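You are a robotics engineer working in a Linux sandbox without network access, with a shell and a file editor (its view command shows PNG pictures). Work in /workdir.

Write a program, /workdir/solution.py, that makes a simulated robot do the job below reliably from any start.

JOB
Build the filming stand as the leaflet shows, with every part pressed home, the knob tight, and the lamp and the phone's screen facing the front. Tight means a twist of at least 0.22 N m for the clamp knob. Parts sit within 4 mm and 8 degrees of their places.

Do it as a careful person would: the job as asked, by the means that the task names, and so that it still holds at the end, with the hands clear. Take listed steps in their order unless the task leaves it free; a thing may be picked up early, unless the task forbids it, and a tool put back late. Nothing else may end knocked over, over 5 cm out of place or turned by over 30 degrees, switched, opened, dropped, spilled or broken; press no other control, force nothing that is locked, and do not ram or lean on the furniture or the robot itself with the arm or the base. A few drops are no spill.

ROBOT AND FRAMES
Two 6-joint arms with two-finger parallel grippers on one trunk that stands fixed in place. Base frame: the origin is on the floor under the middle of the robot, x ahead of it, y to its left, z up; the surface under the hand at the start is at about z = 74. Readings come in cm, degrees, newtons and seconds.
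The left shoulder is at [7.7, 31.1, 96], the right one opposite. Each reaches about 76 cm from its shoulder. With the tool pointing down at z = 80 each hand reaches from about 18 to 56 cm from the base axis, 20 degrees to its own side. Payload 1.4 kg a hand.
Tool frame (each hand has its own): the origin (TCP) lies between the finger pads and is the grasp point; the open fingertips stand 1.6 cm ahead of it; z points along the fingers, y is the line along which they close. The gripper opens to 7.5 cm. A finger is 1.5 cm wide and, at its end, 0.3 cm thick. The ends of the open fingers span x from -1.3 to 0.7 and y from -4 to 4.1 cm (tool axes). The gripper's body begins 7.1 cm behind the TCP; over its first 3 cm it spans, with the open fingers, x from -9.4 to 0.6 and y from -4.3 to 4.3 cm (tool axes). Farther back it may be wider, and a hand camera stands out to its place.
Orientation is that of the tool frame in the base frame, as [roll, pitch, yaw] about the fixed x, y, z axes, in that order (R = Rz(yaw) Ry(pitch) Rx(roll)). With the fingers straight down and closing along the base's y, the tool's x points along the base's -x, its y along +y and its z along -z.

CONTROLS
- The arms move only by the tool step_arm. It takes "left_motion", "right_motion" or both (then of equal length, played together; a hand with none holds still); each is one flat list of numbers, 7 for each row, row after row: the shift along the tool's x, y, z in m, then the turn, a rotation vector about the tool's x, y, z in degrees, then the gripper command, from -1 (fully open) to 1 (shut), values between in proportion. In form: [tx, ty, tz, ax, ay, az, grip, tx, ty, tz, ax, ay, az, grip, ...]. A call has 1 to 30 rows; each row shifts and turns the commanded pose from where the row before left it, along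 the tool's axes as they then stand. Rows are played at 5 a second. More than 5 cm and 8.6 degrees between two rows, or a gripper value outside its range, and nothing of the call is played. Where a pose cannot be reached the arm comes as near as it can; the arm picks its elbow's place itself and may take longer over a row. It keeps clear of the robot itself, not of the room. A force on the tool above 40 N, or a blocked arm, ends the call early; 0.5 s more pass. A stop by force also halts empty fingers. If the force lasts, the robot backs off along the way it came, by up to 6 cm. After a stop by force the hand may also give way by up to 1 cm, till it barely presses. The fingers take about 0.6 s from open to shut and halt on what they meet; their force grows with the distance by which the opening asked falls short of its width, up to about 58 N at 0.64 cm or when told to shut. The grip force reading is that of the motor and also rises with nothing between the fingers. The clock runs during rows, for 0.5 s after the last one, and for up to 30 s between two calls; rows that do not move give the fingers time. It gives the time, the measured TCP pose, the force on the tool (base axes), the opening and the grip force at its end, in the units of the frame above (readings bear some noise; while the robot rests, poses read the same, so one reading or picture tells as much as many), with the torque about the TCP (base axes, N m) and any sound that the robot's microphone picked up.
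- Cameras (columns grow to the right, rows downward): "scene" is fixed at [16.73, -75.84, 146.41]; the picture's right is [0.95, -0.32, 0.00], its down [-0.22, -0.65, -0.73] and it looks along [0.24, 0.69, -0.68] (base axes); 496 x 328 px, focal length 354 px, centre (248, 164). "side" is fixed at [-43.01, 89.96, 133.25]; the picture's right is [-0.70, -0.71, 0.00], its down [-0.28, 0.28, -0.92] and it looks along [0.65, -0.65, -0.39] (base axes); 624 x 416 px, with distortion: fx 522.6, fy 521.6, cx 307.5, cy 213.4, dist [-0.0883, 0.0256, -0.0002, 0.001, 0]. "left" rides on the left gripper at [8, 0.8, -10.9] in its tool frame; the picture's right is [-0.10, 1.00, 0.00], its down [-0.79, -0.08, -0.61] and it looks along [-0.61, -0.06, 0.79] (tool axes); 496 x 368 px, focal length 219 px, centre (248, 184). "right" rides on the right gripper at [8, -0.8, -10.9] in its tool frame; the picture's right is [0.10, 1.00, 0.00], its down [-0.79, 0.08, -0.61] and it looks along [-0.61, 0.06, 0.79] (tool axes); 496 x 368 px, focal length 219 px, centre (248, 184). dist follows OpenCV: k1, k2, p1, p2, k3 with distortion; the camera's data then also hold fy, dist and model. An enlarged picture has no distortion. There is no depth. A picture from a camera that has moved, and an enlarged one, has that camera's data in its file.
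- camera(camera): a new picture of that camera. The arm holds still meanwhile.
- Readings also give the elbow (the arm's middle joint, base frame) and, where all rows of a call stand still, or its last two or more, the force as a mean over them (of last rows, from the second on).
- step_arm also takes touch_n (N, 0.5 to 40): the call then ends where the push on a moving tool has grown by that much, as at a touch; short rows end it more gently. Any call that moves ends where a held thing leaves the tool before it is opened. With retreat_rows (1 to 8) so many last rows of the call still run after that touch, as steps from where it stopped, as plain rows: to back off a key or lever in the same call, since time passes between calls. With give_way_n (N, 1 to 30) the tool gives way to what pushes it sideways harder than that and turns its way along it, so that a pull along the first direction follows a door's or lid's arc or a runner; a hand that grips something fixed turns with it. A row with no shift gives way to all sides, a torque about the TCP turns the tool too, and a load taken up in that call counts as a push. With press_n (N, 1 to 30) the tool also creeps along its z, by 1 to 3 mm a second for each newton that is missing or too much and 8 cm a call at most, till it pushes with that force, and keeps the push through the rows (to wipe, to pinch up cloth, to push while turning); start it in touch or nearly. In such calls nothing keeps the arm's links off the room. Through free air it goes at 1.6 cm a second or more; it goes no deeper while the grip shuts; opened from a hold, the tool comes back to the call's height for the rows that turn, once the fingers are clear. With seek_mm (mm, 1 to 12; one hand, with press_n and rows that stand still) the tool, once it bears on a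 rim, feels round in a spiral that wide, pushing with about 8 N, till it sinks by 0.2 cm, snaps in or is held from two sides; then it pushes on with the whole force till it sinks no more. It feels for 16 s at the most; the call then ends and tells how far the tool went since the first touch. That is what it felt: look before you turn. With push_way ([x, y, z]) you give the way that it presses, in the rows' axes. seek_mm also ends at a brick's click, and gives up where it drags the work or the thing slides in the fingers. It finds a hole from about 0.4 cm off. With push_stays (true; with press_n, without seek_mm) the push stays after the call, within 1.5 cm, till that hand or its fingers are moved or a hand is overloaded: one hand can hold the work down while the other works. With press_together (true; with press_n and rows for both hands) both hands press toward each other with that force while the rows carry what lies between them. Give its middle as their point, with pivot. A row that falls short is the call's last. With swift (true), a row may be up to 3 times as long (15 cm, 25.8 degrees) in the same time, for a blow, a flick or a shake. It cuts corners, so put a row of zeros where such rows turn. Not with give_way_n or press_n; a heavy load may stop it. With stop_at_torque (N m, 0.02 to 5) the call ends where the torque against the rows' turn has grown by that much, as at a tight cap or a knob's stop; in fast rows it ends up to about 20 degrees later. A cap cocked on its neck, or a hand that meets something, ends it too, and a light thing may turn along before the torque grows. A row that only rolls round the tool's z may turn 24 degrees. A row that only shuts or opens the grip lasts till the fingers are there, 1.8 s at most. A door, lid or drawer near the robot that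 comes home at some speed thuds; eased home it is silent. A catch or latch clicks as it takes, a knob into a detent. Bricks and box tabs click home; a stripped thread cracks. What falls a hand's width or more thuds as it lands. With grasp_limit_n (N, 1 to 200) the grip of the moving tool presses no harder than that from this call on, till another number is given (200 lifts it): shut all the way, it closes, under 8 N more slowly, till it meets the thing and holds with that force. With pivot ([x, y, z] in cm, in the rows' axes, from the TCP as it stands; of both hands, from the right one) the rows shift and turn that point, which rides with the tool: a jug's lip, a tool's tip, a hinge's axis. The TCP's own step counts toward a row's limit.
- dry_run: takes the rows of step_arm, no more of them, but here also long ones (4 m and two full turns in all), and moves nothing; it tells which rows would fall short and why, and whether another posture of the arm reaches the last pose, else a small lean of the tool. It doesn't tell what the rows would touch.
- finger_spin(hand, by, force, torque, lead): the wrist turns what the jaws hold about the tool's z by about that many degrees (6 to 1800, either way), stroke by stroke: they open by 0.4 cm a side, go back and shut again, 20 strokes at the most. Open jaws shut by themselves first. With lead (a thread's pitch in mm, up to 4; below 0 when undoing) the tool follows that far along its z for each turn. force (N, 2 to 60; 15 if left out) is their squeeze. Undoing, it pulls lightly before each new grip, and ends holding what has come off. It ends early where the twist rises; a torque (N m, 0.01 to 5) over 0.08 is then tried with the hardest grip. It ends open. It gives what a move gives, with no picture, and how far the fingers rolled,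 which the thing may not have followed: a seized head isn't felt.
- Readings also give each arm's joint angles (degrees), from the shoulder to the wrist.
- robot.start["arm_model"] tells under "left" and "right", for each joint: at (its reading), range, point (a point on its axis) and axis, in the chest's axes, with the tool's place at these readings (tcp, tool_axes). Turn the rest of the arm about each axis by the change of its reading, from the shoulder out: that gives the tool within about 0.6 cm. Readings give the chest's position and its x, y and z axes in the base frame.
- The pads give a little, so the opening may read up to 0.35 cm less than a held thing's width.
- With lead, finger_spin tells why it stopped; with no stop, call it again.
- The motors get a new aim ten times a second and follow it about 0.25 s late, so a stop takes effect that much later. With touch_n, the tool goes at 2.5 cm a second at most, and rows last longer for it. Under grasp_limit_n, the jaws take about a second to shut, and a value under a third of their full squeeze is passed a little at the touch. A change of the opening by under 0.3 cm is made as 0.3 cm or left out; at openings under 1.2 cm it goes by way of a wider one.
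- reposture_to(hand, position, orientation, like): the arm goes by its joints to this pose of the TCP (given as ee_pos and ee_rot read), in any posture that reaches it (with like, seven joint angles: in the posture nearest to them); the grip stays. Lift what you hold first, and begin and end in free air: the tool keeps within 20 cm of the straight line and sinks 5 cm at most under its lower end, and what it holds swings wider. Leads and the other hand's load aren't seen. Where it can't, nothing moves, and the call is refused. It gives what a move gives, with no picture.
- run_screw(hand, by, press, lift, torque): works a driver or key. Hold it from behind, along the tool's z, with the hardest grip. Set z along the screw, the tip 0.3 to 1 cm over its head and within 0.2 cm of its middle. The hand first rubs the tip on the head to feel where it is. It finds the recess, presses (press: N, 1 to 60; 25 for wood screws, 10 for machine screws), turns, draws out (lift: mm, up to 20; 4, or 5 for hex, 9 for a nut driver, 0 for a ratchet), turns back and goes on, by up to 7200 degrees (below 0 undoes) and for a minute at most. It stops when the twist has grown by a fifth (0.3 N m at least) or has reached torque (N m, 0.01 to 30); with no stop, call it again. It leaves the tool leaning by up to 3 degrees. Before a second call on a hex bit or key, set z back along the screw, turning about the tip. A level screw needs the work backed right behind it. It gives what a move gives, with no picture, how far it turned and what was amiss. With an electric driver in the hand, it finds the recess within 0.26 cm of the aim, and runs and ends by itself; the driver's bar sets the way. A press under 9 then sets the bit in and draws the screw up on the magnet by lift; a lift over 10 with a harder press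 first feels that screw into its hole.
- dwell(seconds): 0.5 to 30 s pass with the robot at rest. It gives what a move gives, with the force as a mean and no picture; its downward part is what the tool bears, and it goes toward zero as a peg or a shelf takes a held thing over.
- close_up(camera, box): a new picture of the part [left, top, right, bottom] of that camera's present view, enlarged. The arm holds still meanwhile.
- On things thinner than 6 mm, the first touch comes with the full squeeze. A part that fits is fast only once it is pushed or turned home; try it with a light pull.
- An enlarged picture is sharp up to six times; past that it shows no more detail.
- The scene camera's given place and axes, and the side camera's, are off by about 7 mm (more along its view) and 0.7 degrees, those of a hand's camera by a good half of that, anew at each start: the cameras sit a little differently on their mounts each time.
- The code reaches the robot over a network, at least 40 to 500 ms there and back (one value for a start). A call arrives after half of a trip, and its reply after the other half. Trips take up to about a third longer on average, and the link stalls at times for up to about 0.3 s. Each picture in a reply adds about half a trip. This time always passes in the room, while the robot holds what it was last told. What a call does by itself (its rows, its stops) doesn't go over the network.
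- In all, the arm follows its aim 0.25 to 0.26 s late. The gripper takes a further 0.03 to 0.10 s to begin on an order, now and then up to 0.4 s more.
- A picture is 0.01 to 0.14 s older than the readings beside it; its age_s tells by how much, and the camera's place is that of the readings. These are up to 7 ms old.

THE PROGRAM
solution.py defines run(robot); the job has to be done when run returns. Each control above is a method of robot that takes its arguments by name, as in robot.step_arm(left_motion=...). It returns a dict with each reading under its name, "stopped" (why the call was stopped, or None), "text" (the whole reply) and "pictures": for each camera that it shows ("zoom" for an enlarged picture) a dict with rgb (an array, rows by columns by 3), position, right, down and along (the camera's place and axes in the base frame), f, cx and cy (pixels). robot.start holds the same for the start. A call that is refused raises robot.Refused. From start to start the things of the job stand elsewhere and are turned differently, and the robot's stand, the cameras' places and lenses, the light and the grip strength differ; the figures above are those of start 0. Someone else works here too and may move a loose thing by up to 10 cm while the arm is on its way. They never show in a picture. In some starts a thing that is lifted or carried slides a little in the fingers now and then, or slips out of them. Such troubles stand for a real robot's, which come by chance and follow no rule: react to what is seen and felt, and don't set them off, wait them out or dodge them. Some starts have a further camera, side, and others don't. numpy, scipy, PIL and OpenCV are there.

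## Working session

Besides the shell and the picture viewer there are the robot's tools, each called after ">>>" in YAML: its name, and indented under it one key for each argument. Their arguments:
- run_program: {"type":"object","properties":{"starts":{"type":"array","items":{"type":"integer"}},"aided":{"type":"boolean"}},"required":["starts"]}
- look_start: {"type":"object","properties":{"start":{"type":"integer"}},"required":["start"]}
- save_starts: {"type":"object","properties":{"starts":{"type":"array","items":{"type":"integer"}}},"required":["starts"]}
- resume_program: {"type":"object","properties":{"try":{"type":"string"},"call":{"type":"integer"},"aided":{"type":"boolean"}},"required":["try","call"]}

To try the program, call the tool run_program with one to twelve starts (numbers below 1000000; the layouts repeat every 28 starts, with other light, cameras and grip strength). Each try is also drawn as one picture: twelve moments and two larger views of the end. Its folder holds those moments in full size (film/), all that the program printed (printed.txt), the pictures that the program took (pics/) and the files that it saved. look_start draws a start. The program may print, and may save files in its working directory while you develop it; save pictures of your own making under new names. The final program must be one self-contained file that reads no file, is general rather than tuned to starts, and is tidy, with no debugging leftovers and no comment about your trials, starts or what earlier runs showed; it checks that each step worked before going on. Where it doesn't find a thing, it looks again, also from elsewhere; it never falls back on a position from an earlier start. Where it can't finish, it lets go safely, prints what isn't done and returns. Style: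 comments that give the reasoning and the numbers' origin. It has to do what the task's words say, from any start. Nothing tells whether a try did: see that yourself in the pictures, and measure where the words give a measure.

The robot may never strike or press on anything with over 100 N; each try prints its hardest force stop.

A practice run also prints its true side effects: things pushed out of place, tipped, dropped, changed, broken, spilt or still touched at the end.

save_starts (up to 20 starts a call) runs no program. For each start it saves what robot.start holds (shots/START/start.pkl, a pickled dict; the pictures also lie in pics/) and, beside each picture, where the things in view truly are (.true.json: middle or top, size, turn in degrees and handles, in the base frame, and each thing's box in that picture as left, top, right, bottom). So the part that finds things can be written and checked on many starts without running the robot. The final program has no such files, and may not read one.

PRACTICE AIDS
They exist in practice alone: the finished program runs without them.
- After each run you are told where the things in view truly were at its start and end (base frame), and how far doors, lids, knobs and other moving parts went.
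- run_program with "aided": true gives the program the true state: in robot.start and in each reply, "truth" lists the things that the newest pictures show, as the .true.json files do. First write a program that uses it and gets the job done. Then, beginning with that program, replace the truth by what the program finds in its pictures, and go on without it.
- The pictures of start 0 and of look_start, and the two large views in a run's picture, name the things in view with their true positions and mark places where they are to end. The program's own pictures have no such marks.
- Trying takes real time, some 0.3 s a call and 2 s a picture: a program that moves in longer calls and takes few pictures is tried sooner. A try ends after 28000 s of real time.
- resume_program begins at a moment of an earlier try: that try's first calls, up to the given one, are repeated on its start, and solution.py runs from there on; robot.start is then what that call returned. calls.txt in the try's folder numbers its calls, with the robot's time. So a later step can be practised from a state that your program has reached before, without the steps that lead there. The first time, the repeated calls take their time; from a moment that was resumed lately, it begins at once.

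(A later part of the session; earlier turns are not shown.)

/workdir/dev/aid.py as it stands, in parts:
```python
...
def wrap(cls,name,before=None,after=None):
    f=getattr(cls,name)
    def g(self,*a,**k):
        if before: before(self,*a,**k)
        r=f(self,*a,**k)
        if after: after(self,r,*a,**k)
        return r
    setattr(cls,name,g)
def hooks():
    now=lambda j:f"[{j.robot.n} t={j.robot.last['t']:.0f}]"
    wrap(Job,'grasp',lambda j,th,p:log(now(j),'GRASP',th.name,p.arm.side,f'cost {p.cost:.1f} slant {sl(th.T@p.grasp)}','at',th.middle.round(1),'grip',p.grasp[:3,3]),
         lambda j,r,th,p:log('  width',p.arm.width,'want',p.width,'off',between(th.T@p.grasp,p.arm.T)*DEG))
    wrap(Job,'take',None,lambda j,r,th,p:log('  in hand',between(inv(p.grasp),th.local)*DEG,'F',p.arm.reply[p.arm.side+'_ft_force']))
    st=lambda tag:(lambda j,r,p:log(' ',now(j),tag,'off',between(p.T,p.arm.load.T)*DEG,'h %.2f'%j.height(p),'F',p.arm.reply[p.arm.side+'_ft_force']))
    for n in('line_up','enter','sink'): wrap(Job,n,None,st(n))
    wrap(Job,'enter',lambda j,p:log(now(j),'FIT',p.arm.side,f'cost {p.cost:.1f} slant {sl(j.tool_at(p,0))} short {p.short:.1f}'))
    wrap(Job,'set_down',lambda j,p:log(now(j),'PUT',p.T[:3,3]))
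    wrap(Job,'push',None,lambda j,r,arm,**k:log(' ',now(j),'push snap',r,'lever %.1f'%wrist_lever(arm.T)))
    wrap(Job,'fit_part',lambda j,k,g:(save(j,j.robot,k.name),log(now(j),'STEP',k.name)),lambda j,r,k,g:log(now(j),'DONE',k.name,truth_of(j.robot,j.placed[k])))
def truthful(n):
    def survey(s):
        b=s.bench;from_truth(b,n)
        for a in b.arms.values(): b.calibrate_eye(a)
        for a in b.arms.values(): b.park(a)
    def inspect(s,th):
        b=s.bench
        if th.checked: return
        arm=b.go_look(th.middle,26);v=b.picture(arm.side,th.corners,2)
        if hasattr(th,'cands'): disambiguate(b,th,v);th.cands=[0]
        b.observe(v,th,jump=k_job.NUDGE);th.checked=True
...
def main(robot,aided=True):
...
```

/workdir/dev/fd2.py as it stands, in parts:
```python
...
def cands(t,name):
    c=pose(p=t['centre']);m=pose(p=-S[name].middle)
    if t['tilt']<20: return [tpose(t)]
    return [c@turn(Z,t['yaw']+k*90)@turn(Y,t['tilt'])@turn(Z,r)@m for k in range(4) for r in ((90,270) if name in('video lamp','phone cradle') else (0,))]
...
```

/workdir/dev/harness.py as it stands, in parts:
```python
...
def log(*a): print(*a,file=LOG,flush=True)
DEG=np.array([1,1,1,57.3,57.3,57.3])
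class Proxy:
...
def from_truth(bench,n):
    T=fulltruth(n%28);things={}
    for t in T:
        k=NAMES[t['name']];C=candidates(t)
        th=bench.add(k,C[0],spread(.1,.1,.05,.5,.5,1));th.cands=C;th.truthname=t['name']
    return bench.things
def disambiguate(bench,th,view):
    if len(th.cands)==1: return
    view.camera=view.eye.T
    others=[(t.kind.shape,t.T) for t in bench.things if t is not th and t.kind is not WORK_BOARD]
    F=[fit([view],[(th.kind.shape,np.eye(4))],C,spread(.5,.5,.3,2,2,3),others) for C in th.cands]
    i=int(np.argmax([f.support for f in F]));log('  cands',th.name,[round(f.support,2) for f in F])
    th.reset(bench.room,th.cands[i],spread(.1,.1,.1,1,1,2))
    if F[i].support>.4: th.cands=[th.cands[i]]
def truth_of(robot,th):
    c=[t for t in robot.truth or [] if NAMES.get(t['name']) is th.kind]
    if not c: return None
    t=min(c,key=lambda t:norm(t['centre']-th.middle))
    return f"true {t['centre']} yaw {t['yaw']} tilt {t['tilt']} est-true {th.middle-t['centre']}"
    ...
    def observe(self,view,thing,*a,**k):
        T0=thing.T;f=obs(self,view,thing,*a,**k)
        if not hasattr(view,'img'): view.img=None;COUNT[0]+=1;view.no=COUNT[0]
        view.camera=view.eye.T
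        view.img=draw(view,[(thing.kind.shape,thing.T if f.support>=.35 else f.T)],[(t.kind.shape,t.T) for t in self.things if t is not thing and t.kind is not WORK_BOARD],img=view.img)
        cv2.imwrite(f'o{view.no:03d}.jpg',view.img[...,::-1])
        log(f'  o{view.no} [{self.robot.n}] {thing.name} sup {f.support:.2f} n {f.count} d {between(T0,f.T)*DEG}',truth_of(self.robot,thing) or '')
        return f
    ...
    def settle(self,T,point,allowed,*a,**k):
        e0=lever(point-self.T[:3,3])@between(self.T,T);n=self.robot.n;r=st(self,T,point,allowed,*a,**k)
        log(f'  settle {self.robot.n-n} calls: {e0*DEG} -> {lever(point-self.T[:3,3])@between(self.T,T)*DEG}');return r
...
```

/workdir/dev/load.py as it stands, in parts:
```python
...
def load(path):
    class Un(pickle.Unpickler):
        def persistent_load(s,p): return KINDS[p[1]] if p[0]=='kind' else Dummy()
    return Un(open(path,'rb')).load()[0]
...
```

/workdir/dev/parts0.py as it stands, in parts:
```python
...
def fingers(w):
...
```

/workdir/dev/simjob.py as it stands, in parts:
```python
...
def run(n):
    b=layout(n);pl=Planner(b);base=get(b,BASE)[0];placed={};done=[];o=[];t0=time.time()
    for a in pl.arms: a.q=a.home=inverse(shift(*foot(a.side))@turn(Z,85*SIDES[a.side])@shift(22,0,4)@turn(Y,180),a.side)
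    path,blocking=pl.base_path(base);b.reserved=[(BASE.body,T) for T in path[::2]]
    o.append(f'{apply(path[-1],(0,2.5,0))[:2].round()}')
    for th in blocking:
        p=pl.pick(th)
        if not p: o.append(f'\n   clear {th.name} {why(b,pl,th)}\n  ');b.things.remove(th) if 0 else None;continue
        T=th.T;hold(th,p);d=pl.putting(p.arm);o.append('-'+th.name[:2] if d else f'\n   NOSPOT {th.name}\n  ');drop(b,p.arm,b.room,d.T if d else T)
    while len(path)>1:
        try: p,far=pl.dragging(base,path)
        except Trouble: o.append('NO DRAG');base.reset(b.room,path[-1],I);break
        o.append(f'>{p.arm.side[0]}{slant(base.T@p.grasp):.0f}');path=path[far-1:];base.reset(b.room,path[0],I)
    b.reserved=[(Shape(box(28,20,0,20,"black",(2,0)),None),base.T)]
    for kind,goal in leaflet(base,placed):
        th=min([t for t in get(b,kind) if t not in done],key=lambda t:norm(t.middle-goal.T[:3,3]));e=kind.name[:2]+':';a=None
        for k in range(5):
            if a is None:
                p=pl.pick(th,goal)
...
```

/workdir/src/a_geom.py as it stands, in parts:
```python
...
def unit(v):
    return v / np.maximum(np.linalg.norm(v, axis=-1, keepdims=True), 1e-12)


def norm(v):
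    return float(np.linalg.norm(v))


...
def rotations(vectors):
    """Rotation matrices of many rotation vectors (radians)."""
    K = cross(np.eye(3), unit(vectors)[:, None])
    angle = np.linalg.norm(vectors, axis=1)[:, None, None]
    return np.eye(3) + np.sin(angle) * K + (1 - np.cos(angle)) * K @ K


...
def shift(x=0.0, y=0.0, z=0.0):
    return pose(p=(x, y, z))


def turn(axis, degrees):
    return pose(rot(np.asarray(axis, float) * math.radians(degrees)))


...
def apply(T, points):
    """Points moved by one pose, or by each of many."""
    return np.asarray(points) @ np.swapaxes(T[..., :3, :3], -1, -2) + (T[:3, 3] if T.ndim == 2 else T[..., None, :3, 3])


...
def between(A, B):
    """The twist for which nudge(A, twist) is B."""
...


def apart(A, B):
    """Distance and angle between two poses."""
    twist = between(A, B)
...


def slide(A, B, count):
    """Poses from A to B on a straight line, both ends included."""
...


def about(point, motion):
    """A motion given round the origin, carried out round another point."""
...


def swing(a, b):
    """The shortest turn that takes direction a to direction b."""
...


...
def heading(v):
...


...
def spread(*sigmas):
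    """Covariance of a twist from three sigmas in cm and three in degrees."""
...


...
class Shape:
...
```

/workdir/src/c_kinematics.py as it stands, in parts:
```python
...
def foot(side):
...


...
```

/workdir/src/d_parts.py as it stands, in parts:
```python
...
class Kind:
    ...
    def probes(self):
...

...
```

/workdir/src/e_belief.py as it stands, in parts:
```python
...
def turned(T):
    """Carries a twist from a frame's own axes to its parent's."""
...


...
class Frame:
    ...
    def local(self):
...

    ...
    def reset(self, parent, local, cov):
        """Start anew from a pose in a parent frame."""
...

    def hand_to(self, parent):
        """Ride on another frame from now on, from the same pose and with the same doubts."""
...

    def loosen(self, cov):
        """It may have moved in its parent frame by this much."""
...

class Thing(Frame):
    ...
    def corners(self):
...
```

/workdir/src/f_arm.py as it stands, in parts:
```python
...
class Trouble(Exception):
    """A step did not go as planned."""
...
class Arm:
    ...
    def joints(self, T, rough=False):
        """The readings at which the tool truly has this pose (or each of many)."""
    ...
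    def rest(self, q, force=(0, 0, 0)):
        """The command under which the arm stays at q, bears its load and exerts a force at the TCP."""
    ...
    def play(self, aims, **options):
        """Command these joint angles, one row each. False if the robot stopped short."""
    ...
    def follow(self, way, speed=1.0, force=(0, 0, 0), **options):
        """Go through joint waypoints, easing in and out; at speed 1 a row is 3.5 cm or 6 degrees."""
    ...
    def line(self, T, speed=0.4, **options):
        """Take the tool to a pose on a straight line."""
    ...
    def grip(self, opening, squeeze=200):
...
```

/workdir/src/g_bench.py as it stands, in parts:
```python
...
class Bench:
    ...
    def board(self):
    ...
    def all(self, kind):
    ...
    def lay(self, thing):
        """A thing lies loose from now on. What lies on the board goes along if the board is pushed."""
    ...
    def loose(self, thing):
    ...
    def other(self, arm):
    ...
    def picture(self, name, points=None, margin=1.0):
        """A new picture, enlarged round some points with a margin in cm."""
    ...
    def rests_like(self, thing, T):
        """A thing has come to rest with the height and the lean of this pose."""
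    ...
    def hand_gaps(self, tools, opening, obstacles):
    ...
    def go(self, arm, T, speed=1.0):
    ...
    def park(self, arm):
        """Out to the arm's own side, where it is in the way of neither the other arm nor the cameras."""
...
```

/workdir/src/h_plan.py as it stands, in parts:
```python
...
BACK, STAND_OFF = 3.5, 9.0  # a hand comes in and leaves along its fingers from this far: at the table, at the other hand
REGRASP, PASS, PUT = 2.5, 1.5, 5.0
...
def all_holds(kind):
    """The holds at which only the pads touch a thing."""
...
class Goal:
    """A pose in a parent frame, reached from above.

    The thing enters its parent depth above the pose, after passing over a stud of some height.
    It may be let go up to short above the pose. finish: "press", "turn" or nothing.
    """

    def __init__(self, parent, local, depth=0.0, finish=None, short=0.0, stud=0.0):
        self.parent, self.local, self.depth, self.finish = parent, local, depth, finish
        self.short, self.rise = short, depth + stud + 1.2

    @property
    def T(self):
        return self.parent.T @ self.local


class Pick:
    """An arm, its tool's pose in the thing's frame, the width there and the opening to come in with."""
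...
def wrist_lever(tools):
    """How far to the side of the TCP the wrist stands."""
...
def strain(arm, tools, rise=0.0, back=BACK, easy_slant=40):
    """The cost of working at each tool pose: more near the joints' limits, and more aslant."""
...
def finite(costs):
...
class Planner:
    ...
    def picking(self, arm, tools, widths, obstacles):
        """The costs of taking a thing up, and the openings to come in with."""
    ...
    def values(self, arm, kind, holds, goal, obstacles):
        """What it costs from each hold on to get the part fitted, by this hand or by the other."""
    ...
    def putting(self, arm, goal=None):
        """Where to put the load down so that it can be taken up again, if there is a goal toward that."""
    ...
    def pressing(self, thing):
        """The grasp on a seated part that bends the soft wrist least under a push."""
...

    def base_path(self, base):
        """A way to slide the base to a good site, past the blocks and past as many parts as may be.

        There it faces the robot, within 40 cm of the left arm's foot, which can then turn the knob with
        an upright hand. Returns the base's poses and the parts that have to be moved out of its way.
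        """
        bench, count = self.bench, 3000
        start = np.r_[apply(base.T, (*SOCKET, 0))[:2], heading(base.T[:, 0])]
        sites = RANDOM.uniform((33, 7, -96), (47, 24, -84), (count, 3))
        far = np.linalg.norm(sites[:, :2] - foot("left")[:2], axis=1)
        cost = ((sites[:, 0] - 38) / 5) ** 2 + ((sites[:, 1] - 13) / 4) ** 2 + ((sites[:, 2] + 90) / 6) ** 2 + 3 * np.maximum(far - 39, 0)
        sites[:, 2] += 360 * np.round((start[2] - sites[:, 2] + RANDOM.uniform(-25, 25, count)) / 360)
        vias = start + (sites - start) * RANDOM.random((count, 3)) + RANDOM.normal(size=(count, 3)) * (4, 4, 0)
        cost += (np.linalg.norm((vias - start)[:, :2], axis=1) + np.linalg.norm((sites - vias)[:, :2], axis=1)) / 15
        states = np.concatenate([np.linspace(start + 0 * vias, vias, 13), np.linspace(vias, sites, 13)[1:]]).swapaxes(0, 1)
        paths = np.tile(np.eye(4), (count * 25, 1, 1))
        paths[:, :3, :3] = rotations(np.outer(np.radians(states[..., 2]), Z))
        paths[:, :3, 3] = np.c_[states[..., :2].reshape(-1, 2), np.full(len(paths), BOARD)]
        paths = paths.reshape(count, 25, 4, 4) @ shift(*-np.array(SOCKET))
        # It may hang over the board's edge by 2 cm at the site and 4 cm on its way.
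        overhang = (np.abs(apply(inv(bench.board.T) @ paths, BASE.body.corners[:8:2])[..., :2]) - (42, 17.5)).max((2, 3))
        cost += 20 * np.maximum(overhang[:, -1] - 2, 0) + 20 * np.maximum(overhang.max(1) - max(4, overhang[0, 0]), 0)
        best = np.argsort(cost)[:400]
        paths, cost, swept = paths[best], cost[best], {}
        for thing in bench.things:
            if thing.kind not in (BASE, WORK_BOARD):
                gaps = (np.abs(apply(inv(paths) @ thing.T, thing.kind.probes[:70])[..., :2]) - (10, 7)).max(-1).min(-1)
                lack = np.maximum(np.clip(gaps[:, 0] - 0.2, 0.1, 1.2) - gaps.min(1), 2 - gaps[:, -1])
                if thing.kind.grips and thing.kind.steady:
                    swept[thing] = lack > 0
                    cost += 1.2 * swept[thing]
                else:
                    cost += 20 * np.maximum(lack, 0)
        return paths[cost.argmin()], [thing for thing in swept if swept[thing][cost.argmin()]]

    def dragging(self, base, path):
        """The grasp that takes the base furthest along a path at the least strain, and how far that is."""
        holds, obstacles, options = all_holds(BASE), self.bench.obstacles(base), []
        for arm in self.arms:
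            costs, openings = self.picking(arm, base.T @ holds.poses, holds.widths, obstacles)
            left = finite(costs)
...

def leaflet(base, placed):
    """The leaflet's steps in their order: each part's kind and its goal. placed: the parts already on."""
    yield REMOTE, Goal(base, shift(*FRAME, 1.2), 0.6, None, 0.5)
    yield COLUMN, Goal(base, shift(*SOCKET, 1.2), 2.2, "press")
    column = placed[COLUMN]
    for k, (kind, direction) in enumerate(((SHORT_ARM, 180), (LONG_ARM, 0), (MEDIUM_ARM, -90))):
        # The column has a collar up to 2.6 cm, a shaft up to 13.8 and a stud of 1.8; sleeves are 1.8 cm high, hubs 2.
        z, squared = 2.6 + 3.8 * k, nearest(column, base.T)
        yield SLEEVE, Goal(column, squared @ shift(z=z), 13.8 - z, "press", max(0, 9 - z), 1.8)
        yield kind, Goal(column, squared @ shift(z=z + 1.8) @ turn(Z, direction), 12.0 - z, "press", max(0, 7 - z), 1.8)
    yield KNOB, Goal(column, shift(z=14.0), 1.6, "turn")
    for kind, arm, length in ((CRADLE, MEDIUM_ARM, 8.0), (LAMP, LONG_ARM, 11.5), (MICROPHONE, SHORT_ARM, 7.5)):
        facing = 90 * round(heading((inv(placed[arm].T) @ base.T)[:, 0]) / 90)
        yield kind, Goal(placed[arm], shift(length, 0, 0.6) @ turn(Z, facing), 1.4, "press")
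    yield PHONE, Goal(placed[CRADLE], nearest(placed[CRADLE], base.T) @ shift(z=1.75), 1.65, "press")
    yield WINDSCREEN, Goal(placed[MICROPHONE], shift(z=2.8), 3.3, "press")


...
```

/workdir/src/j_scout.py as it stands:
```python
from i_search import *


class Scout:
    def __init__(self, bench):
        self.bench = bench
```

```bash
cd /workdir && python3 - <<'E'
def sub(path,a,b):
    s=open(path).read();assert s.count(a)==1,(path,a,s.count(a));open(path,'w').write(s.replace(a,b))
s=open('src/h_plan.py').read()
i=s.index('    def base_path(self, base):');j=s.index('def leaflet(base, placed):')
s=s[:i]+'''    def base_path(self, base):
        """A way to slide the base to a good site, past the blocks and past as many parts as may be.

        There it faces the robot, within 40 cm of the left arm's foot, which can then turn the knob with
        an upright hand. Returns the base's poses, or None if it is well enough where it is, and the
        parts that have to be moved out of its way.
        """
        bench, count = self.bench, 3000
        start = np.r_[apply(base.T, (*SOCKET, 0))[:2], heading(base.T[:, 0])]
        sites = RANDOM.uniform((33, 7, -96), (47, 24, -84), (count, 3))
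        sites[0] = start[0], start[1], (start[2] + 270) % 360 - 270
        far = np.linalg.norm(sites[:, :2] - foot("left")[:2], axis=1)
        cost = ((sites[:, 0] - 38) / 5) ** 2 + ((sites[:, 1] - 13) / 4) ** 2 + ((sites[:, 2] + 90) / 5) ** 2 + 3 * np.maximum(far - 39, 0)
        sites[:, 2] += 360 * np.round((start[2] - sites[:, 2] + RANDOM.uniform(-25, 25, count)) / 360)
        vias = start + (sites - start) * RANDOM.random((count, 3)) + RANDOM.normal(size=(count, 3)) * (4, 4, 0)
        vias[0], cost[0] = start, cost[0] - 1.5
        cost += (np.linalg.norm((vias - start)[:, :2], axis=1) + np.linalg.norm((sites - vias)[:, :2], axis=1)) / 15
        states = np.concatenate([np.linspace(start + 0 * vias, vias, 13), np.linspace(vias, sites, 13)[1:]]).swapaxes(0, 1)
        paths = np.tile(np.eye(4), (count * 25, 1, 1))
        paths[:, :3, :3] = rotations(np.outer(np.radians(states[..., 2]), Z))
        paths[:, :3, 3] = np.c_[states[..., :2].reshape(-1, 2), np.full(len(paths), BOARD)]
        paths = paths.reshape(count, 25, 4, 4) @ shift(*-np.array(SOCKET))
        # It may hang over the board's edge by 2 cm at the site and 4 cm on its way.
        overhang = (np.abs(apply(inv(bench.board.T) @ paths, BASE.body.corners[:8:2])[..., :2]) - (42, 17.5)).max((2, 3))
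        cost += 20 * np.maximum(overhang[:, -1] - 2, 0) + 20 * np.maximum(overhang.max(1) - max(4, overhang[0, 0]), 0)
        best = np.argsort(cost)[:400]
        paths, cost, swept = paths[best], cost[best], {}
        for thing in bench.things:
            if thing.kind not in (BASE, WORK_BOARD):
                gaps = (np.abs(apply(inv(paths) @ thing.T, thing.kind.probes[:70])[..., :2]) - (10, 7)).max(-1).min(-1)
                lack = np.maximum(np.clip(gaps[:, 0] - 0.2, 0.1, 1.2) - gaps.min(1), np.where(best == 0, 0.8, 2) - gaps[:, -1])
                if thing.kind.steady and thing.kind.grips:
                    swept[thing] = lack > 0
                    cost += 1.2 * swept[thing]
                else:
                    cost += 20 * np.maximum(lack, 0)
        k = cost.argmin()
        return paths[k] if best[k] else None, [thing for thing in swept if swept[thing][k]]

    def dragging(self, base, path):
        """The grasp that takes the base furthest along a path at the least strain, and that part of the path."""
        holds, obstacles, options = all_holds(BASE), self.bench.obstacles(base), []
        # The pads creep up the socket while they twist it, so they take a new hold after 100 degrees.
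        path = path[np.cumsum([apart(A, B)[1] for A, B in zip([path[0], *path], path)]) < 100]
        for arm in self.arms:
            costs, openings = self.picking(arm, base.T @ holds.poses, holds.widths, obstacles)
            left = finite(costs)
            for i, strains in zip(left, strain(arm, path[:, None] @ holds.poses[left], 1.0).T):
                far = int(np.argmax(np.r_[strains, np.inf] > 4))
                cost = costs[i] + np.max(strains[:far], initial=0) + 3 * (far < len(path)) + 8 * (1 - far / len(path))
                options.append((Pick(cost, arm, holds.poses[i], holds.widths[i], openings[i]), far))
        for pick, far in sorted(options, key=lambda option: option[0].cost):
            if far > 1 and self.bench.hand_gaps(path[:far] @ pick.grasp, pick.width + 1.2, obstacles).min() > 0.5:
                return pick, path[:far]
        raise Trouble("no grasp to slide the base with")


'''+s[j:]
s=s.replace('13.8 - z, "press", max(0, 9 - z), 1.8)','13.8 - z, "slide", max(0, 9 - z), 1.8)').replace('12.0 - z, "press", max(0, 7 - z), 1.8)','12.0 - z, "slide", max(0, 7 - z), 1.8)')
s=s.replace('finish: "press", "turn" or nothing.','finish: "press", "turn", or "slide" for\n    what slides home by its own weight.').replace('Goal(base, shift(*FRAME, 1.2), 0.6, None, 0.5)','Goal(base, shift(*FRAME, 1.2), 0.6, "slide", 0.5)')
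open('src/h_plan.py','w').write(s)
sub('dev/simjob.py',"b.reserved=[(BASE.body,T) for T in path[::2]]","path=base.T[None] if path is None else path;b.reserved=[(BASE.body,T) for T in path[::2]]")
sub('dev/simjob.py',"try: p,far=pl.dragging(base,path)","try: p,far=pl.dragging(base,path);far=len(far)")
E
cat > src/k_job.py <<'E'
from j_scout import *

# --------------------------------------------------------------------------------------
# The job.
# --------------------------------------------------------------------------------------
SLIP = spread(0.5, 0.05, 0.5, 2, 9, 2)            # how a thing may slide between the pads, in the tool's axes
NUDGE = spread(0.8, 0.8, 0, 0, 0, 8)              # how a thing may be pushed about on the table
SEATED = spread(0.04, 0.04, 0.04, 0.6, 0.6, 1.5)  # the play of a part in its seat
HUNG_UP = spread(0.05, 0.05, 1.5, 2, 2, 2)        # how a part may stick on its way to its seat


def in_axes(T, cov):
    return turned(T) @ cov @ turned(T).T


class Job:
    def __init__(self, robot):
        self.robot, self.bench = robot, Bench(robot)
        self.planner, self.scout = Planner(self.bench), Scout(self.bench)
        self.placed, self.built = {}, []

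    # ---- looking while at work

    def look_at_load(self, arm, guesses=()):
        """Check that the hand still holds its load, and see how. guesses: other poses that it may have in the hand."""
        bench, thing = self.bench, arm.load
        if arm.width < 0.4:
            raise Trouble(f"the {thing.name} is not in the hand")
        view = bench.picture(arm.side, thing.corners, 1 + len(guesses) / 3)
        if len(guesses):
            cov = spread(0.25, 0.1, 0.25, 4, 4, 4)
            best = max((fit([view], [(thing.kind.shape, np.eye(4))], arm.T @ local, in_axes(arm.T, cov)) for local in guesses),
                       key=lambda result: result.support)
            thing.reset(arm, inv(arm.T) @ best.T, cov / 4)
        if bench.observe(view, thing, jump=SLIP).support < 0.35:
            raise Trouble(f"the {thing.name} does not sit in the hand as it should")

    def look_at_stand(self, arm, points=None, margin=1.0, jump=None, camera=None):
        """Fit the held part and all built parts in one picture, so that the camera's errors cancel."""
        view = self.bench.picture(camera or arm.side, points, margin)
        fits = [self.bench.observe(view, thing, jump=jump if thing.kind is BASE else None) for thing in self.built]
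        if arm.load:
            self.bench.observe(view, arm.load, jump=None if camera else SLIP)
        return sum(f.support * f.count for f in fits) / (1 + sum(f.count for f in fits))

    # ---- taking and letting go

    def grasp(self, thing, pick):
        """Come in along the fingers, close them on the thing, and check the width."""
        bench, arm = self.bench, pick.arm
        offered = isinstance(thing.parent, Arm)
        if not offered:
            bench.park(bench.other(arm))
        arm.opening = pick.opening
        bench.go(arm, thing.T @ pick.grasp @ shift(z=-STAND_OFF if offered else -BACK))
        for back in (BACK, 2) if offered else (2,):
            view, before = bench.picture(arm.side, thing.corners, 2.5 if back == BACK else 1.5), thing.T
            if bench.observe(view, thing, jump=SLIP if offered else NUDGE if bench.loose(thing) else None).support < 0.35:
                thing.checked = False
                raise Trouble(f"the {thing.name} is not where it was")
            if not offered and np.linalg.norm(thing.corners - apply(before, thing.kind.body.corners), axis=1).max() > 2.5:
                raise Trouble(f"the {thing.name} has moved")
            if not arm.line(thing.T @ pick.grasp @ shift(z=-back), 0.3):
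                raise Trouble(f"the hand was stopped short of the {thing.name}")
        T = thing.T @ pick.grasp
        arm.settle(T @ shift(z=-2), T[:3, 3], in_axes(T, spread(0.2, 0.15, 0.4, 2, 2, 2)))
        if not arm.line(T, 0.3):
            raise Trouble(f"the hand was stopped short of the {thing.name}")
        arm.settle(T, T[:3, 3], in_axes(T, spread(0.15, 0.12, 0.12, 2, 2, 2)))
        arm.grip(0, thing.kind.squeeze)
        # The pads give, so the opening reads up to 0.35 cm less than the width. Foam gives more, and
        # what is pinched askew may swing square.
        least = 0.4 * pick.width if pick.skewed or thing.kind is WINDSCREEN else pick.width - 0.5
        if not least < arm.width < pick.width + 0.25:
            thing.checked = False
            raise Trouble(f"the fingers did not close on the {thing.name} as planned")

    def take(self, thing, pick):
        """Grasp a thing and lift it clear of where it lay or stood, or have the other hand let go of it."""
        arm, giver = pick.arm, thing.parent if isinstance(thing.parent, Arm) else None
        self.grasp(thing, pick)
        if giver:
            self.let_go(giver, arm, STAND_OFF)
        else:
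            thing.hand_to(arm)
        # The pads square the thing up and centre it.
        held, middle = thing.local, apply(thing.local @ pick.grasp, PAD * Z)
        axes = np.array([way * held[:3, :3] @ axis for _, axis, _, _ in thing.kind.grips for way in (1, -1)])
        across = axes[axes[:, 1].argmax()] if pick.skewed else (held @ pick.grasp)[:3, 1]
        squared = shift(y=-middle[1]) @ about(middle, swing(across, Y)) @ held
        thing.reset(arm, squared, spread(0.15, 0.05, 0.15, 1, 2, 1))
        arm.load = thing
        if giver:
            self.bench.park(giver)
        elif not arm.line(shift(z=3) @ arm.T, 0.3):
            raise Trouble(f"the {thing.name} did not come up freely")
        self.look_at_load(arm, slide(held, squared, 4) if pick.skewed else ())

    def let_go(self, arm, parent, back=BACK):
        """Open just enough to leave, and draw back along the fingers."""
        thing, arm.load = arm.load, None
        if thing:
            thing.hand_to(parent)
        arm.grip(arm.width + 1.2)
        arm.line(arm.T @ shift(z=-back))

    def lift(self, thing, goal=None):
        self.scout.inspect(thing)
        pick = self.planner.pick(thing, goal)
        if pick is None:
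            raise Trouble(f"no way to take the {thing.name}")
        self.take(thing, pick)

    def fetch(self, thing, goal):
        """Get a part into a grasp with which it can be fitted."""
        bench, planner = self.bench, self.planner
        for _ in range(6):
            if not isinstance(thing.parent, Arm):
                self.lift(thing, goal)
            arm = thing.parent
            direct = planner.direct(arm, goal)
            meeting, pick = planner.meeting(arm, goal) if direct.cost > PASS + 4 else (None, None)
            cost = min(direct.cost, pick.cost if pick else np.inf)
            spot = planner.putting(arm, goal) if thing.kind.steady and cost > PUT + 4 else None
            if spot and spot.cost < cost:
                self.set_down(spot)
            elif cost < direct.cost:
                bench.go(arm, meeting @ inv(thing.local))
                self.look_at_load(arm)
                self.take(thing, pick)
            elif cost < np.inf:
                return direct
        raise Trouble(f"no way to carry the {thing.name}")

    def tool_at(self, plan, height):
        """The tool's pose at which its load is this far above its goal."""
        return shift(z=height) @ plan.T @ inv(plan.arm.load.local)

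    def height(self, plan):
        """How far the load is above its goal."""
        return plan.arm.load.middle[2] - apply(plan.T, plan.arm.load.kind.shape.middle)[2]

    def set_down(self, plan):
        bench, arm = self.bench, plan.arm
        thing = arm.load
        bench.park(bench.other(arm))
        bench.go(arm, self.tool_at(plan, 2))
        self.look_at_load(arm)
        arm.line(self.tool_at(plan, 1), 0.2)
        arm.settle(self.tool_at(plan, 1), thing.middle, spread(0.4, 0.4, 0.3, 1.5, 1.5, 3))
        arm.line(self.tool_at(plan, plan.short or -0.25), 0.12)
        self.let_go(arm, bench.room)
        bench.lay(thing)
        thing.loosen(spread(0.15, 0.15, 0.5, 4, 4, 2))
        bench.rests_like(thing, plan.T)
        thing.checked = bench.observe(bench.picture(arm.side, thing.corners, 1.5), thing, jump=NUDGE).support > 0.45

    def put_aside(self, thing):
        if not isinstance(thing.parent, Arm):
            self.lift(thing)
        spot = self.planner.putting(thing.parent)
        if spot is None:
            raise Trouble(f"no room to put the {thing.name} down")
        self.set_down(spot)

    # ---- the base

    def drag(self, base, pick, path):
        """Slide the base along a path. It weighs 2.6 kg, of which the hand bears its payload of 1.4."""
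        bench, arm = self.bench, pick.arm
        self.grasp(base, pick)
        base.hand_to(arm)
        arm.load = base
        # The rest of its weight makes 4 N of friction, and twists the wrist by 4 degrees.
        twist = sum(between(A, B)[5] for A, B in zip(path, path[1:]))
        beyond = path[-1] @ turn(Z, np.clip(math.degrees(twist) / 2, -4, 4))
        way = (path[-1, :3, 3] - path[0, :3, 3]) * (1, 1, 0)
        arm.follow(arm.joints(np.array([*path[1:], beyond]) @ inv(base.local)), 0.5, force=4 * way / max(norm(way), 4))
        arm.load = None
        bench.lay(base)
        arm.play([arm.rest(arm.q)] * 2)
        self.let_go(arm, None)
        base.loosen(spread(0.6, 0.6, 1, 5, 5, 3))
        bench.rests_like(base, path[0])
        bench.board.loosen(spread(0.4, 0.4, 0, 0, 0, 0.6))
        base.checked = False

    def move_base(self):
        bench, base = self.bench, self.bench.all(BASE)[0]
        for _ in range(8):
            self.scout.inspect(base)
            path, blocking = self.planner.base_path(base)
            bench.reserved = [(BASE.body, T) for T in ([base.T] if path is None else path[::2])]
            for thing in sorted(blocking, key=lambda t: -t.middle[2]):
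                self.put_aside(thing)
            if path is None:
                break
            self.drag(base, *self.planner.dragging(base, path))
        bench.reserved = [(Shape(box(28, 20, 0, 20, "black", (2, 0)), None), base.T)]
        self.built.append(base)

    # ---- fitting a part

    def line_up(self, plan):
        """Hold the load's lower end 0.4 cm over its mate's mouth, to within 0.5 mm as the camera sees it."""
        arm, depth = plan.arm, plan.goal.depth
        for gap in (1.0, 0.4):
            mouth = plan.T[:3, 3] + depth * Z
            if abs(self.height(plan) - depth - gap) > 0.3:
                arm.line(self.tool_at(plan, depth + gap), 0.2)
            arm.settle(self.tool_at(plan, depth + gap), mouth, spread(0.05, 0.05, 0.2, 1, 1, 1) * (1 + 8 * (gap > 0.5)))
            self.look_at_stand(arm, np.vstack([plan.goal.parent.corners, arm.load.corners]))
            if gap < 0.5:
                for camera in self.bench.eyes.keys() - SIDES:
                    self.look_at_stand(arm, mouth[None], 6, camera=camera)
                self.look_at_stand(arm, mouth + np.outer((2.5, -1.5), Z), 3)
        return arm.settle(self.tool_at(plan, depth + 0.4), mouth, spread(0.05, 0.05, 0.2, 1, 1, 1))

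    def enter(self, plan):
        """Bring the load's lower end into its mate."""
        bench, arm, goal = self.bench, plan.arm, plan.goal
        bench.park(bench.other(arm))
        bench.go(arm, self.tool_at(plan, goal.rise + 1))
        self.look_at_load(arm)
        self.look_at_stand(arm, jump=NUDGE)
        arm.line(self.tool_at(plan, goal.rise), 0.2)
        arm.settle(self.tool_at(plan, goal.rise), plan.T[:3, 3] + goal.depth * Z, spread(0.15, 0.15, 0.4, 2, 2, 2))
        bite = min(goal.depth, 0.9)
        for attempt in range(4):
            self.line_up(plan)
            arm.line(self.tool_at(plan, goal.depth - bite - 0.3), 0.1)
            if self.height(plan) > goal.depth - bite / 2 and attempt % 2:
                arm.play([arm.rest(arm.q)] * 3, press_n=9, seek_mm=4, push_way=(-arm.T[2, :3]).tolist())
            if self.height(plan) < goal.depth - bite / 2:
                return
            arm.line(shift(z=1) @ arm.T, 0.2)
        raise Trouble(f"the {arm.load.name} does not go in")

    def sink(self, plan):
        """Slide the load down in short strokes, each aimed at the mate's axis anew."""
        arm, stuck = plan.arm, 0
        while stuck < 3 and self.height(plan) > plan.short + 0.25:
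            before = self.height(plan)
            arm.line(self.tool_at(plan, max(plan.short - 0.1, before - 2)), 0.2, force=-3 * stuck * Z)
            stuck = stuck + 1 if self.height(plan) > before - 0.15 else 0

    def push(self, arm, most=32):
        """Push straight down, ever harder, until a snap is heard. Returns whether it was."""
        arm.heard.clear()
        for force in (*np.arange(8, most, 6), most):
            if not arm.play([arm.rest(arm.q, -(force - step) * Z) for step in (3, 0, 0)]) or any("snap" in sound for sound in arm.heard):
                break
        arm.play([arm.rest(arm.q, -share * force * Z) for share in (0.5, 0.2)])
        arm.play([arm.rest(arm.q)])
        return any("snap" in sound for sound in arm.heard)

    def tighten(self, arm):
        arm.take(self.robot.finger_spin(hand=arm.side, by=1800, force=15, torque=0.3, lead=1.25))
        arm.aim = None

    def leave(self, arm, thing, goal):
        """Let go of a part in its seat and look at it; returns how far above its place it is."""
        self.let_go(arm, goal.parent)
        symmetry = min(thing.kind.symmetries, key=lambda S: apart(goal.T @ S, thing.T)[1])
        thing.reset(goal.parent, goal.local @ symmetry, SEATED)
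        self.look_at_stand(arm, thing.corners, 3)
        self.bench.observe(self.bench.picture(arm.side, thing.corners, 2), thing, jump=HUNG_UP)
        return thing.local[2, 3] - goal.local[2, 3]

    def fit_part(self, kind, goal):
        bench = self.bench
        thing = min((t for t in bench.all(kind) if t not in self.built), key=lambda t: norm(t.middle - goal.T[:3, 3]))
        plan = self.fetch(thing, goal)
        arm = plan.arm
        self.enter(plan)
        self.sink(plan)
        home = goal.finish == "slide"
        if goal.finish == "turn":
            home = self.tighten(arm)
        elif goal.finish == "press" and wrist_lever(arm.T) < 7:
            home = self.push(arm)
        high = self.leave(arm, thing, goal)
        if high > 0.25 or not home and goal.finish == "press":
            pick = self.planner.pressing(thing)
            self.grasp(thing, pick)
            self.push(pick.arm)
            self.leave(pick.arm, thing, goal)
        self.built.append(thing)
        self.placed[kind] = thing

    def work(self):
        self.scout.survey()
        self.move_base()
        for kind, goal in leaflet(self.built[0], self.placed):
            self.fit_part(kind, goal)
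        for arm in self.bench.arms.values():
            self.bench.park(arm)
E
python3 - <<'E'
def sub(path,a,b):
    s=open(path).read();assert s.count(a)==1,(path,a,s.count(a));open(path,'w').write(s.replace(a,b))
sub('/workdir/dev/aid.py',"b=s.bench;from_truth(b,n)\n","b=s.bench;from_truth(b,n)\n        for t in b.things:\n            if t.kind is not WORK_BOARD: b.lay(t)\n")
sub('/workdir/dev/aid.py',"    wrap(Job,'set_down'","    wrap(Job,'leave',None,lambda j,r,arm,th,g:log(' ',now(j),'left high %.2f'%r,truth_of(j.robot,th)))\n    wrap(Job,'drag',None,lambda j,r,base,p,path:log(' ',now(j),'dragged off',between(path[-1],base.T)*DEG))\n    wrap(Job,'set_down'")
sub('/workdir/dev/harness.py',"th.reset(bench.room,th.cands[i],spread(.1,.1,.1,1,1,2))","th.reset(bench.room,th.cands[i],spread(.3,.3,.1,1,1,2));bench.lay(th)")
sub('/workdir/dev/aid.py',"lambda j,r,k,g:log(now(j),'DONE',k.name,truth_of(j.robot,j.placed[k])))","None)")
E
cat > solution.py <<'E'
import sys; sys.path[:0]=['/workdir/src','/workdir/dev']
import aid
def run(robot): aid.main(robot)
E
```

```text
(no output)
```

>>> run_program:
  starts: [12,16,18]
  aided: true

```text
start 12: the program ran to its end; ended at 88 s after 42 calls; force stops 0; side effects: none; picture: runs/028_start12/film.png
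truly, at the start (base frame, cm): stand base middle [52.1, 2.2, 76.3], turned -87.0 degrees; spacer sleeve middle [32.8, 18.2, 75.5], turned -154.0 degrees; short stand arm middle [55.4, 25.4, 75.6], turned 114.0 degrees; spacer sleeve middle [42.2, 43.1, 75.5], turned 119.0 degrees; long stand arm middle [46.9, 31.4, 75.6], turned -87.0 degrees; spacer sleeve middle [25.8, 24.6, 75.5], turned -62.0 degrees; medium stand arm middle [27.2, -2.9, 75.6], turned 23.0 degrees; phone middle [48.4, -12.1, 78.6], turned -177.0 degrees; shutter remote middle [32.4, -35.9, 75.4], turned 6.0 degrees; square column middle [31.4, -23.1, 75.9], turned 8.0 degrees; clamp knob middle [31.4, -13.9, 75.6], turned 3.0 degrees; microphone middle [34.9, -42.1, 75.1], turned 101.0 degrees; foam windscreen middle [27.5, -31.5, 76.1], turned 10.0 degrees; video lamp middle [48.3, -32.1, 78.7], turned -87.0 degrees; phone cradle middle [48.5, -15.9, 77.1], turned 3.0 degrees; work board middle [41.6, 3.6, 74.3], turned -87.0 degrees
truly, at the end (base frame, cm): stand base middle [37.8, 11.5, 76.3], turned -88.0 degrees; spacer sleeve middle [27.3, 30.1, 75.5], turned -64.0 degrees; short stand arm middle [48.9, 29.1, 75.6], turned 117.0 degrees; spacer sleeve middle [34.8, 45.9, 75.5], turned 122.0 degrees; long stand arm middle [40.0, 34.5, 75.6], turned -84.0 degrees; spacer sleeve middle [19.3, 26.5, 75.5], turned -58.0 degrees; medium stand arm middle [22.3, -0.8, 75.6], turned 27.0 degrees; phone middle [44.1, -8.6, 78.6], turned -174.0 degrees; shutter remote middle [29.7, -33.3, 75.4], turned 10.0 degrees; square column middle [27.7, -20.6, 75.9], turned 12.0 degrees; clamp knob middle [27.2, -11.5, 75.6], turned 6.0 degrees; microphone middle [34.9, -42.1, 75.1], turned 101.0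 degrees; foam windscreen middle [24.4, -29.4, 76.1], turned -64.0 degrees; video lamp middle [45.3, -28.6, 78.7], turned -84.0 degrees; phone cradle middle [44.4, -12.4, 77.1], turned 6.0 degrees; parts block middle [44.8, -25.6, 75.7], turned -84.0 degrees

start 16: the program ran to its end; ended at 206 s after 105 calls; force stops 0; side effects: rig microphone on the floor; picture: runs/028_start16/film.png
truly, at the start (base frame, cm): stand base middle [53.0, 4.8, 76.3], turned 93.0 degrees; spacer sleeve middle [42.1, 25.7, 75.5], turned 93.0 degrees; short stand arm middle [58.9, 24.9, 75.6], turned 30.0 degrees; spacer sleeve middle [33.0, 44.0, 75.5], turned -174.0 degrees; long stand arm middle [58.7, 39.4, 75.6], turned 178.0 degrees; spacer sleeve middle [47.4, 41.0, 75.5], turned -174.0 degrees; medium stand arm middle [34.0, 15.2, 75.6], turned 160.0 degrees; phone middle [51.1, -9.9, 78.6], turned 180.0 degrees; shutter remote middle [41.9, -41.3, 74.8], turned 29.0 degrees; square column middle [31.0, -33.6, 75.8], turned -113.0 degrees; clamp knob middle [37.9, -10.8, 75.6], turned 63.0 degrees; microphone middle [25.7, -22.5, 75.1], turned -170.0 degrees; foam windscreen middle [47.1, -39.7, 75.5], turned 15.0 degrees; video lamp middle [50.0, -29.9, 78.7], turned -90.0 degrees; phone cradle middle [51.1, -13.7, 77.1], turned 0.0 degrees; work board middle [45.2, 6.1, 74.3], turned -90.0 degrees
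truly, at the end (base frame, cm): stand base middle [35.3, 10.6, 76.3], turned -89.0 degrees; spacer sleeve middle [40.0, 26.7, 75.5], turned 92.0 degrees; short stand arm middle [56.5, 25.6, 75.6], turned 29.0 degrees; spacer sleeve middle [31.1, 45.0, 75.5], turned -175.0 degrees; long stand arm middle [56.6, 40.1, 75.6], turned 177.0 degrees; spacer sleeve middle [45.5, 41.9, 75.5], turned -175.0 degrees; medium stand arm middle [31.5, 33.7, 75.6], turned -8.0 degrees; phone middle [48.2, -9.0, 78.6], turned 179.0 degrees; shutter remote middle [31.9, 3.8, 76.7], turned 91.0 degrees; square column middle [27.4, -32.4, 75.8], turned -112.0 degrees; clamp knob middle [35.0, -9.8, 75.6], turned 62.0 degrees; microphone middle [23.4, -42.3, 1.1], turned -123.0 degrees; foam windscreen middle [47.1, -39.7, 75.5], turned 15.0 degrees; video lamp middle [46.7, -29.0, 78.7], turned -91.0 degrees; phone cradle middle [48.0, -12.9, 77.1], turned -1.0 degrees; parts block middle [46.7, -26.0, 75.7], turned -91.0 degrees

start 18: the program ran to its end; ended at 286 s after 170 calls; force stops 0; side effects: rig column is still touched; picture: runs/028_start18/film.png
truly, at the start (base frame, cm): stand base middle [46.1, 2.2, 76.3], turned -92.0 degrees; spacer sleeve middle [39.0, 38.0, 75.5], turned 158.0 degrees; short stand arm middle [52.4, 41.0, 75.6], turned 170.0 degrees; spacer sleeve middle [41.9, 29.1, 75.5], turned 50.0 degrees; long stand arm middle [58.8, 24.6, 75.6], turned 103.0 degrees; spacer sleeve middle [32.4, 44.0, 75.5], turned 42.0 degrees; medium stand arm middle [60.5, 7.4, 75.6], turned -58.0 degrees; phone middle [51.5, -14.0, 78.6], turned 178.0 degrees; shutter remote middle [29.9, 1.4, 75.4], turned -103.0 degrees; square column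 middle [55.5, -38.2, 82.4], turned 153.0 degrees; clamp knob middle [38.6, -14.4, 75.6], turned -30.0 degrees; microphone middle [63.9, -32.5, 75.4], turned -2.0 degrees; foam windscreen middle [33.1, -36.0, 76.1], turned -175.0 degrees; video lamp middle [47.6, -40.1, 75.6], turned 57.0 degrees; phone cradle middle [52.1, -21.4, 75.5], turned -6.0 degrees; phone block middle [51.5, -16.0, 75.7], turned -92.0 degrees
truly, at the end (base frame, cm): stand base middle [37.7, 12.2, 76.3], turned -91.0 degrees; spacer sleeve middle [37.7, 39.4, 75.5], turned 158.0 degrees; short stand arm middle [51.0, 42.5, 75.6], turned 170.0 degrees; spacer sleeve middle [40.6, 30.5, 75.5], turned 51.0 degrees; long stand arm middle [57.5, 26.2, 75.6], turned 103.0 degrees; spacer sleeve middle [31.1, 45.3, 75.5], turned 42.0 degrees; medium stand arm middle [59.3, 9.0, 75.6], turned -57.0 degrees; phone middle [50.6, -12.3, 78.6], turned 178.0 degrees; shutter remote middle [34.2, 5.5, 76.7], turned -90.0 degrees; square column middle [40.6, 12.7, 86.7], turned -89.0 degrees; clamp knob middle [37.6, -13.0, 75.6], turned -29.0 degrees; microphone middle [63.9, -31.8, 75.1], turned -16.0 degrees; foam windscreen middle [32.5, -34.5, 76.1], turned -25.0 degrees; video lamp middle [47.0, -39.1, 75.6], turned 59.0 degrees; phone cradle middle [51.2, -19.8, 75.5], turned -5.0 degrees; work board middle [44.8, 4.0, 74.3], turned -92.0 degrees
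```

```bash
cd /workdir && cat > dev/e1.py <<'E'
from aid import *
from k_job import *
def tr(j):
    j.robot.close_up(camera='scene',box=[0,0,496,328])
    d={t['name']:t for t in j.robot.truth};return np.array(d['stand base']['centre'][:2]),np.array(d['phone']['centre'][:2])
def main(robot):
    try:
        n=int(os.getcwd().split('start')[-1]);truthful(n)
        j=Job(Proxy(robot));j.scout.survey();b=j.bench;base=b.all(BASE)[0];j.scout.inspect(base)
        A=base.T;B=shift(-11,5)@A;R=b.arms['right']
        V={12:[(.12,1.4,0),(.25,1.4,0),(.5,1.8,0),(.5,1.4,0)],40:[(.12,1.2,0),(.12,1.6,0),(.25,1.4,20),(.5,1.4,20)]}[n]
        for speed,kg,press in V:
          for goal in (B,A):
            path=slide(base.T,goal,8);BASE.mass=kg;pl=j.planner;pl.arms=[b.arms['left']];pick,path=pl.dragging(base,path);arm=pick.arm
            j.grasp(base,pick)
            if press:
                R.grip(0);T=shift(36,-22,BOARD+1.5)@turn(Z,-60)@turn(Y,180);T=shift(30,-8,BOARD+1.5)@turn(Z,0)@turn(X,-15)@turn(Y,180) if 0 else shift(39,-19,BOARD+1.5)@turn(Z,-20)@turn(Y,180)
                b.go(R,shift(z=3)@T);R.line(shift(z=-.3)@T,.15);q=R.q;R.play([R.rest(q,-press*Z)]*4);log('  press',R.reply['right_ft_force'])
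            p0=tr(j);base.hand_to(arm);arm.load=base;way=(path[-1,:3,3]-path[0,:3,3])*(1,1,0);t0=j.robot.last['t'];z=arm.T[2,3]
            arm.follow(arm.joints(path[1:]@inv(base.local)),speed,force=4*unit(way));p1=tr(j)
            log(speed,kg,press,'t %.0f'%(j.robot.last['t']-t0),'base',p1[0]-p0[0],'board',p1[1]-p0[1],'F',arm.reply['left_ft_force'],'dz %.2f'%(arm.T[2,3]-z),'lag',between(base.T,path[-1])[:2])
            arm.load=None;b.lay(base);arm.play([arm.rest(arm.q)]*2);j.let_go(arm,None)
            if press: R.play([R.rest(q)]*2);R.line(shift(z=6)@R.T)
            base.loosen(spread(.6,.6,1,5,5,3));b.rests_like(base,A);b.board.loosen(spread(1,1,0,0,0,1));b.observe(b.picture('left'),base,jump=NUDGE)
    except Exception: log(traceback.format_exc())
E
cat > solution.py <<'E'
import sys; sys.path[:0]=['/workdir/src','/workdir/dev']
import e1
def run(robot): e1.main(robot)
E
```

```text
(no output)
```

>>> run_program:
  starts: [12,40]
  aided: true

```text
start 12: the program ran to its end; ended at 227 s after 152 calls; force stops 0; side effects: none; picture: runs/029_start12/film.png
truly, at the start (base frame, cm): stand base middle [52.1, 2.2, 76.3], turned -87.0 degrees; spacer sleeve middle [32.8, 18.2, 75.5], turned -154.0 degrees; short stand arm middle [55.4, 25.4, 75.6], turned 114.0 degrees; spacer sleeve middle [42.2, 43.1, 75.5], turned 119.0 degrees; long stand arm middle [46.9, 31.4, 75.6], turned -87.0 degrees; spacer sleeve middle [25.8, 24.6, 75.5], turned -62.0 degrees; medium stand arm middle [27.2, -2.9, 75.6], turned 23.0 degrees; phone middle [48.4, -12.1, 78.6], turned -177.0 degrees; shutter remote middle [32.4, -35.9, 75.4], turned 6.0 degrees; square column middle [31.4, -23.1, 75.9], turned 8.0 degrees; clamp knob middle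 [31.4, -13.9, 75.6], turned 3.0 degrees; microphone middle [34.9, -42.1, 75.1], turned 101.0 degrees; foam windscreen middle [27.5, -31.5, 76.1], turned 10.0 degrees; video lamp middle [48.3, -32.1, 78.7], turned -87.0 degrees; phone cradle middle [48.5, -15.9, 77.1], turned 3.0 degrees; work board middle [41.6, 3.6, 74.3], turned -87.0 degrees
truly, at the end (base frame, cm): stand base middle [50.3, 2.2, 76.3], turned -91.0 degrees; spacer sleeve middle [33.5, 17.6, 75.5], turned -154.0 degrees; short stand arm middle [56.2, 24.8, 75.6], turned 114.0 degrees; spacer sleeve middle [43.0, 42.5, 75.5], turned 119.0 degrees; long stand arm middle [47.6, 30.8, 75.6], turned -87.0 degrees; spacer sleeve middle [26.5, 23.9, 75.5], turned -62.0 degrees; medium stand arm middle [28.1, -3.5, 75.6], turned 24.0 degrees; phone middle [49.2, -12.7, 78.6], turned -177.0 degrees; shutter remote middle [33.3, -36.4, 75.4], turned 6.0 degrees; square column middle [32.3, -23.8, 75.9], turned 8.0 degrees; clamp knob middle [32.2, -14.5, 75.6], turned 3.0 degrees; microphone middle [35.0, -42.5, 75.1], turned 96.0 degrees; foam windscreen middle [28.3, -31.8, 76.1], turned 96.0 degrees; video lamp middle [49.1, -32.7, 78.7], turned -87.0 degrees; phone cradle middle [49.3, -16.5, 77.1], turned 3.0 degrees; work board middle [42.4, 3.0, 74.3], turned -87.0 degrees

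start 40: the program ran to its end; ended at 331 s after 187 calls; force stops 0; side effects: none; picture: runs/029_start40/film.png
truly, at the start (base frame, cm): stand base middle [52.1, 2.2, 76.3], turned -87.0 degrees; spacer sleeve middle [32.8, 18.2, 75.5], turned -154.0 degrees; short stand arm middle [55.4, 25.4, 75.6], turned 114.0 degrees; spacer sleeve middle [42.2, 43.1, 75.5], turned 119.0 degrees; long stand arm middle [46.9, 31.4, 75.6], turned -87.0 degrees; spacer sleeve middle [25.8, 24.6, 75.5], turned -62.0 degrees; medium stand arm middle [27.2, -2.9, 75.6], turned 23.0 degrees; phone middle [48.4, -12.1, 78.6], turned -177.0 degrees; shutter remote middle [32.4, -35.9, 75.4], turned 6.0 degrees; square column middle [31.4, -23.1, 75.9], turned 8.0 degrees; clamp knob middle [31.4, -13.9, 75.6], turned 3.0 degrees; microphone middle [34.9, -42.1, 75.1], turned 101.0 degrees; foam windscreen middle [27.5, -31.5, 76.1], turned 10.0 degrees; video lamp middle [48.3, -32.1, 78.7], turned -87.0 degrees; phone cradle middle [48.5, -15.9, 77.1], turned 3.0 degrees; phone block middle [48.5, -14.1, 75.7], turned -87.0 degrees
truly, at the end (base frame, cm): stand base middle [50.2, 2.4, 76.3], turned -91.0 degrees; spacer sleeve middle [32.5, 18.2, 75.5], turned -154.0 degrees; short stand arm middle [55.1, 25.5, 75.6], turned 114.0 degrees; spacer sleeve middle [41.9, 43.1, 75.5], turned 119.0 degrees; long stand arm middle [46.5, 31.4, 75.6], turned -87.0 degrees; spacer sleeve middle [25.4, 24.5, 75.5], turned -61.0 degrees; medium stand arm middle [27.0, -2.9, 75.6], turned 24.0 degrees; phone middle [48.2, -12.0, 78.6], turned -177.0 degrees; shutter remote middle [32.4, -35.9, 75.4], turned 6.0 degrees; square column middle [31.2, -23.1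, 75.9], turned 9.0 degrees; clamp knob middle [31.2, -13.9, 75.6], turned 3.0 degrees; microphone middle [34.9, -42.1, 75.1], turned 101.0 degrees; foam windscreen middle [27.4, -31.7, 76.1], turned -65.0 degrees; video lamp middle [48.2, -32.1, 78.7], turned -87.0 degrees; phone cradle middle [48.4, -15.8, 77.1], turned 3.0 degrees; work board middle [41.2, 3.7, 74.3], turned -87.0 degrees
```

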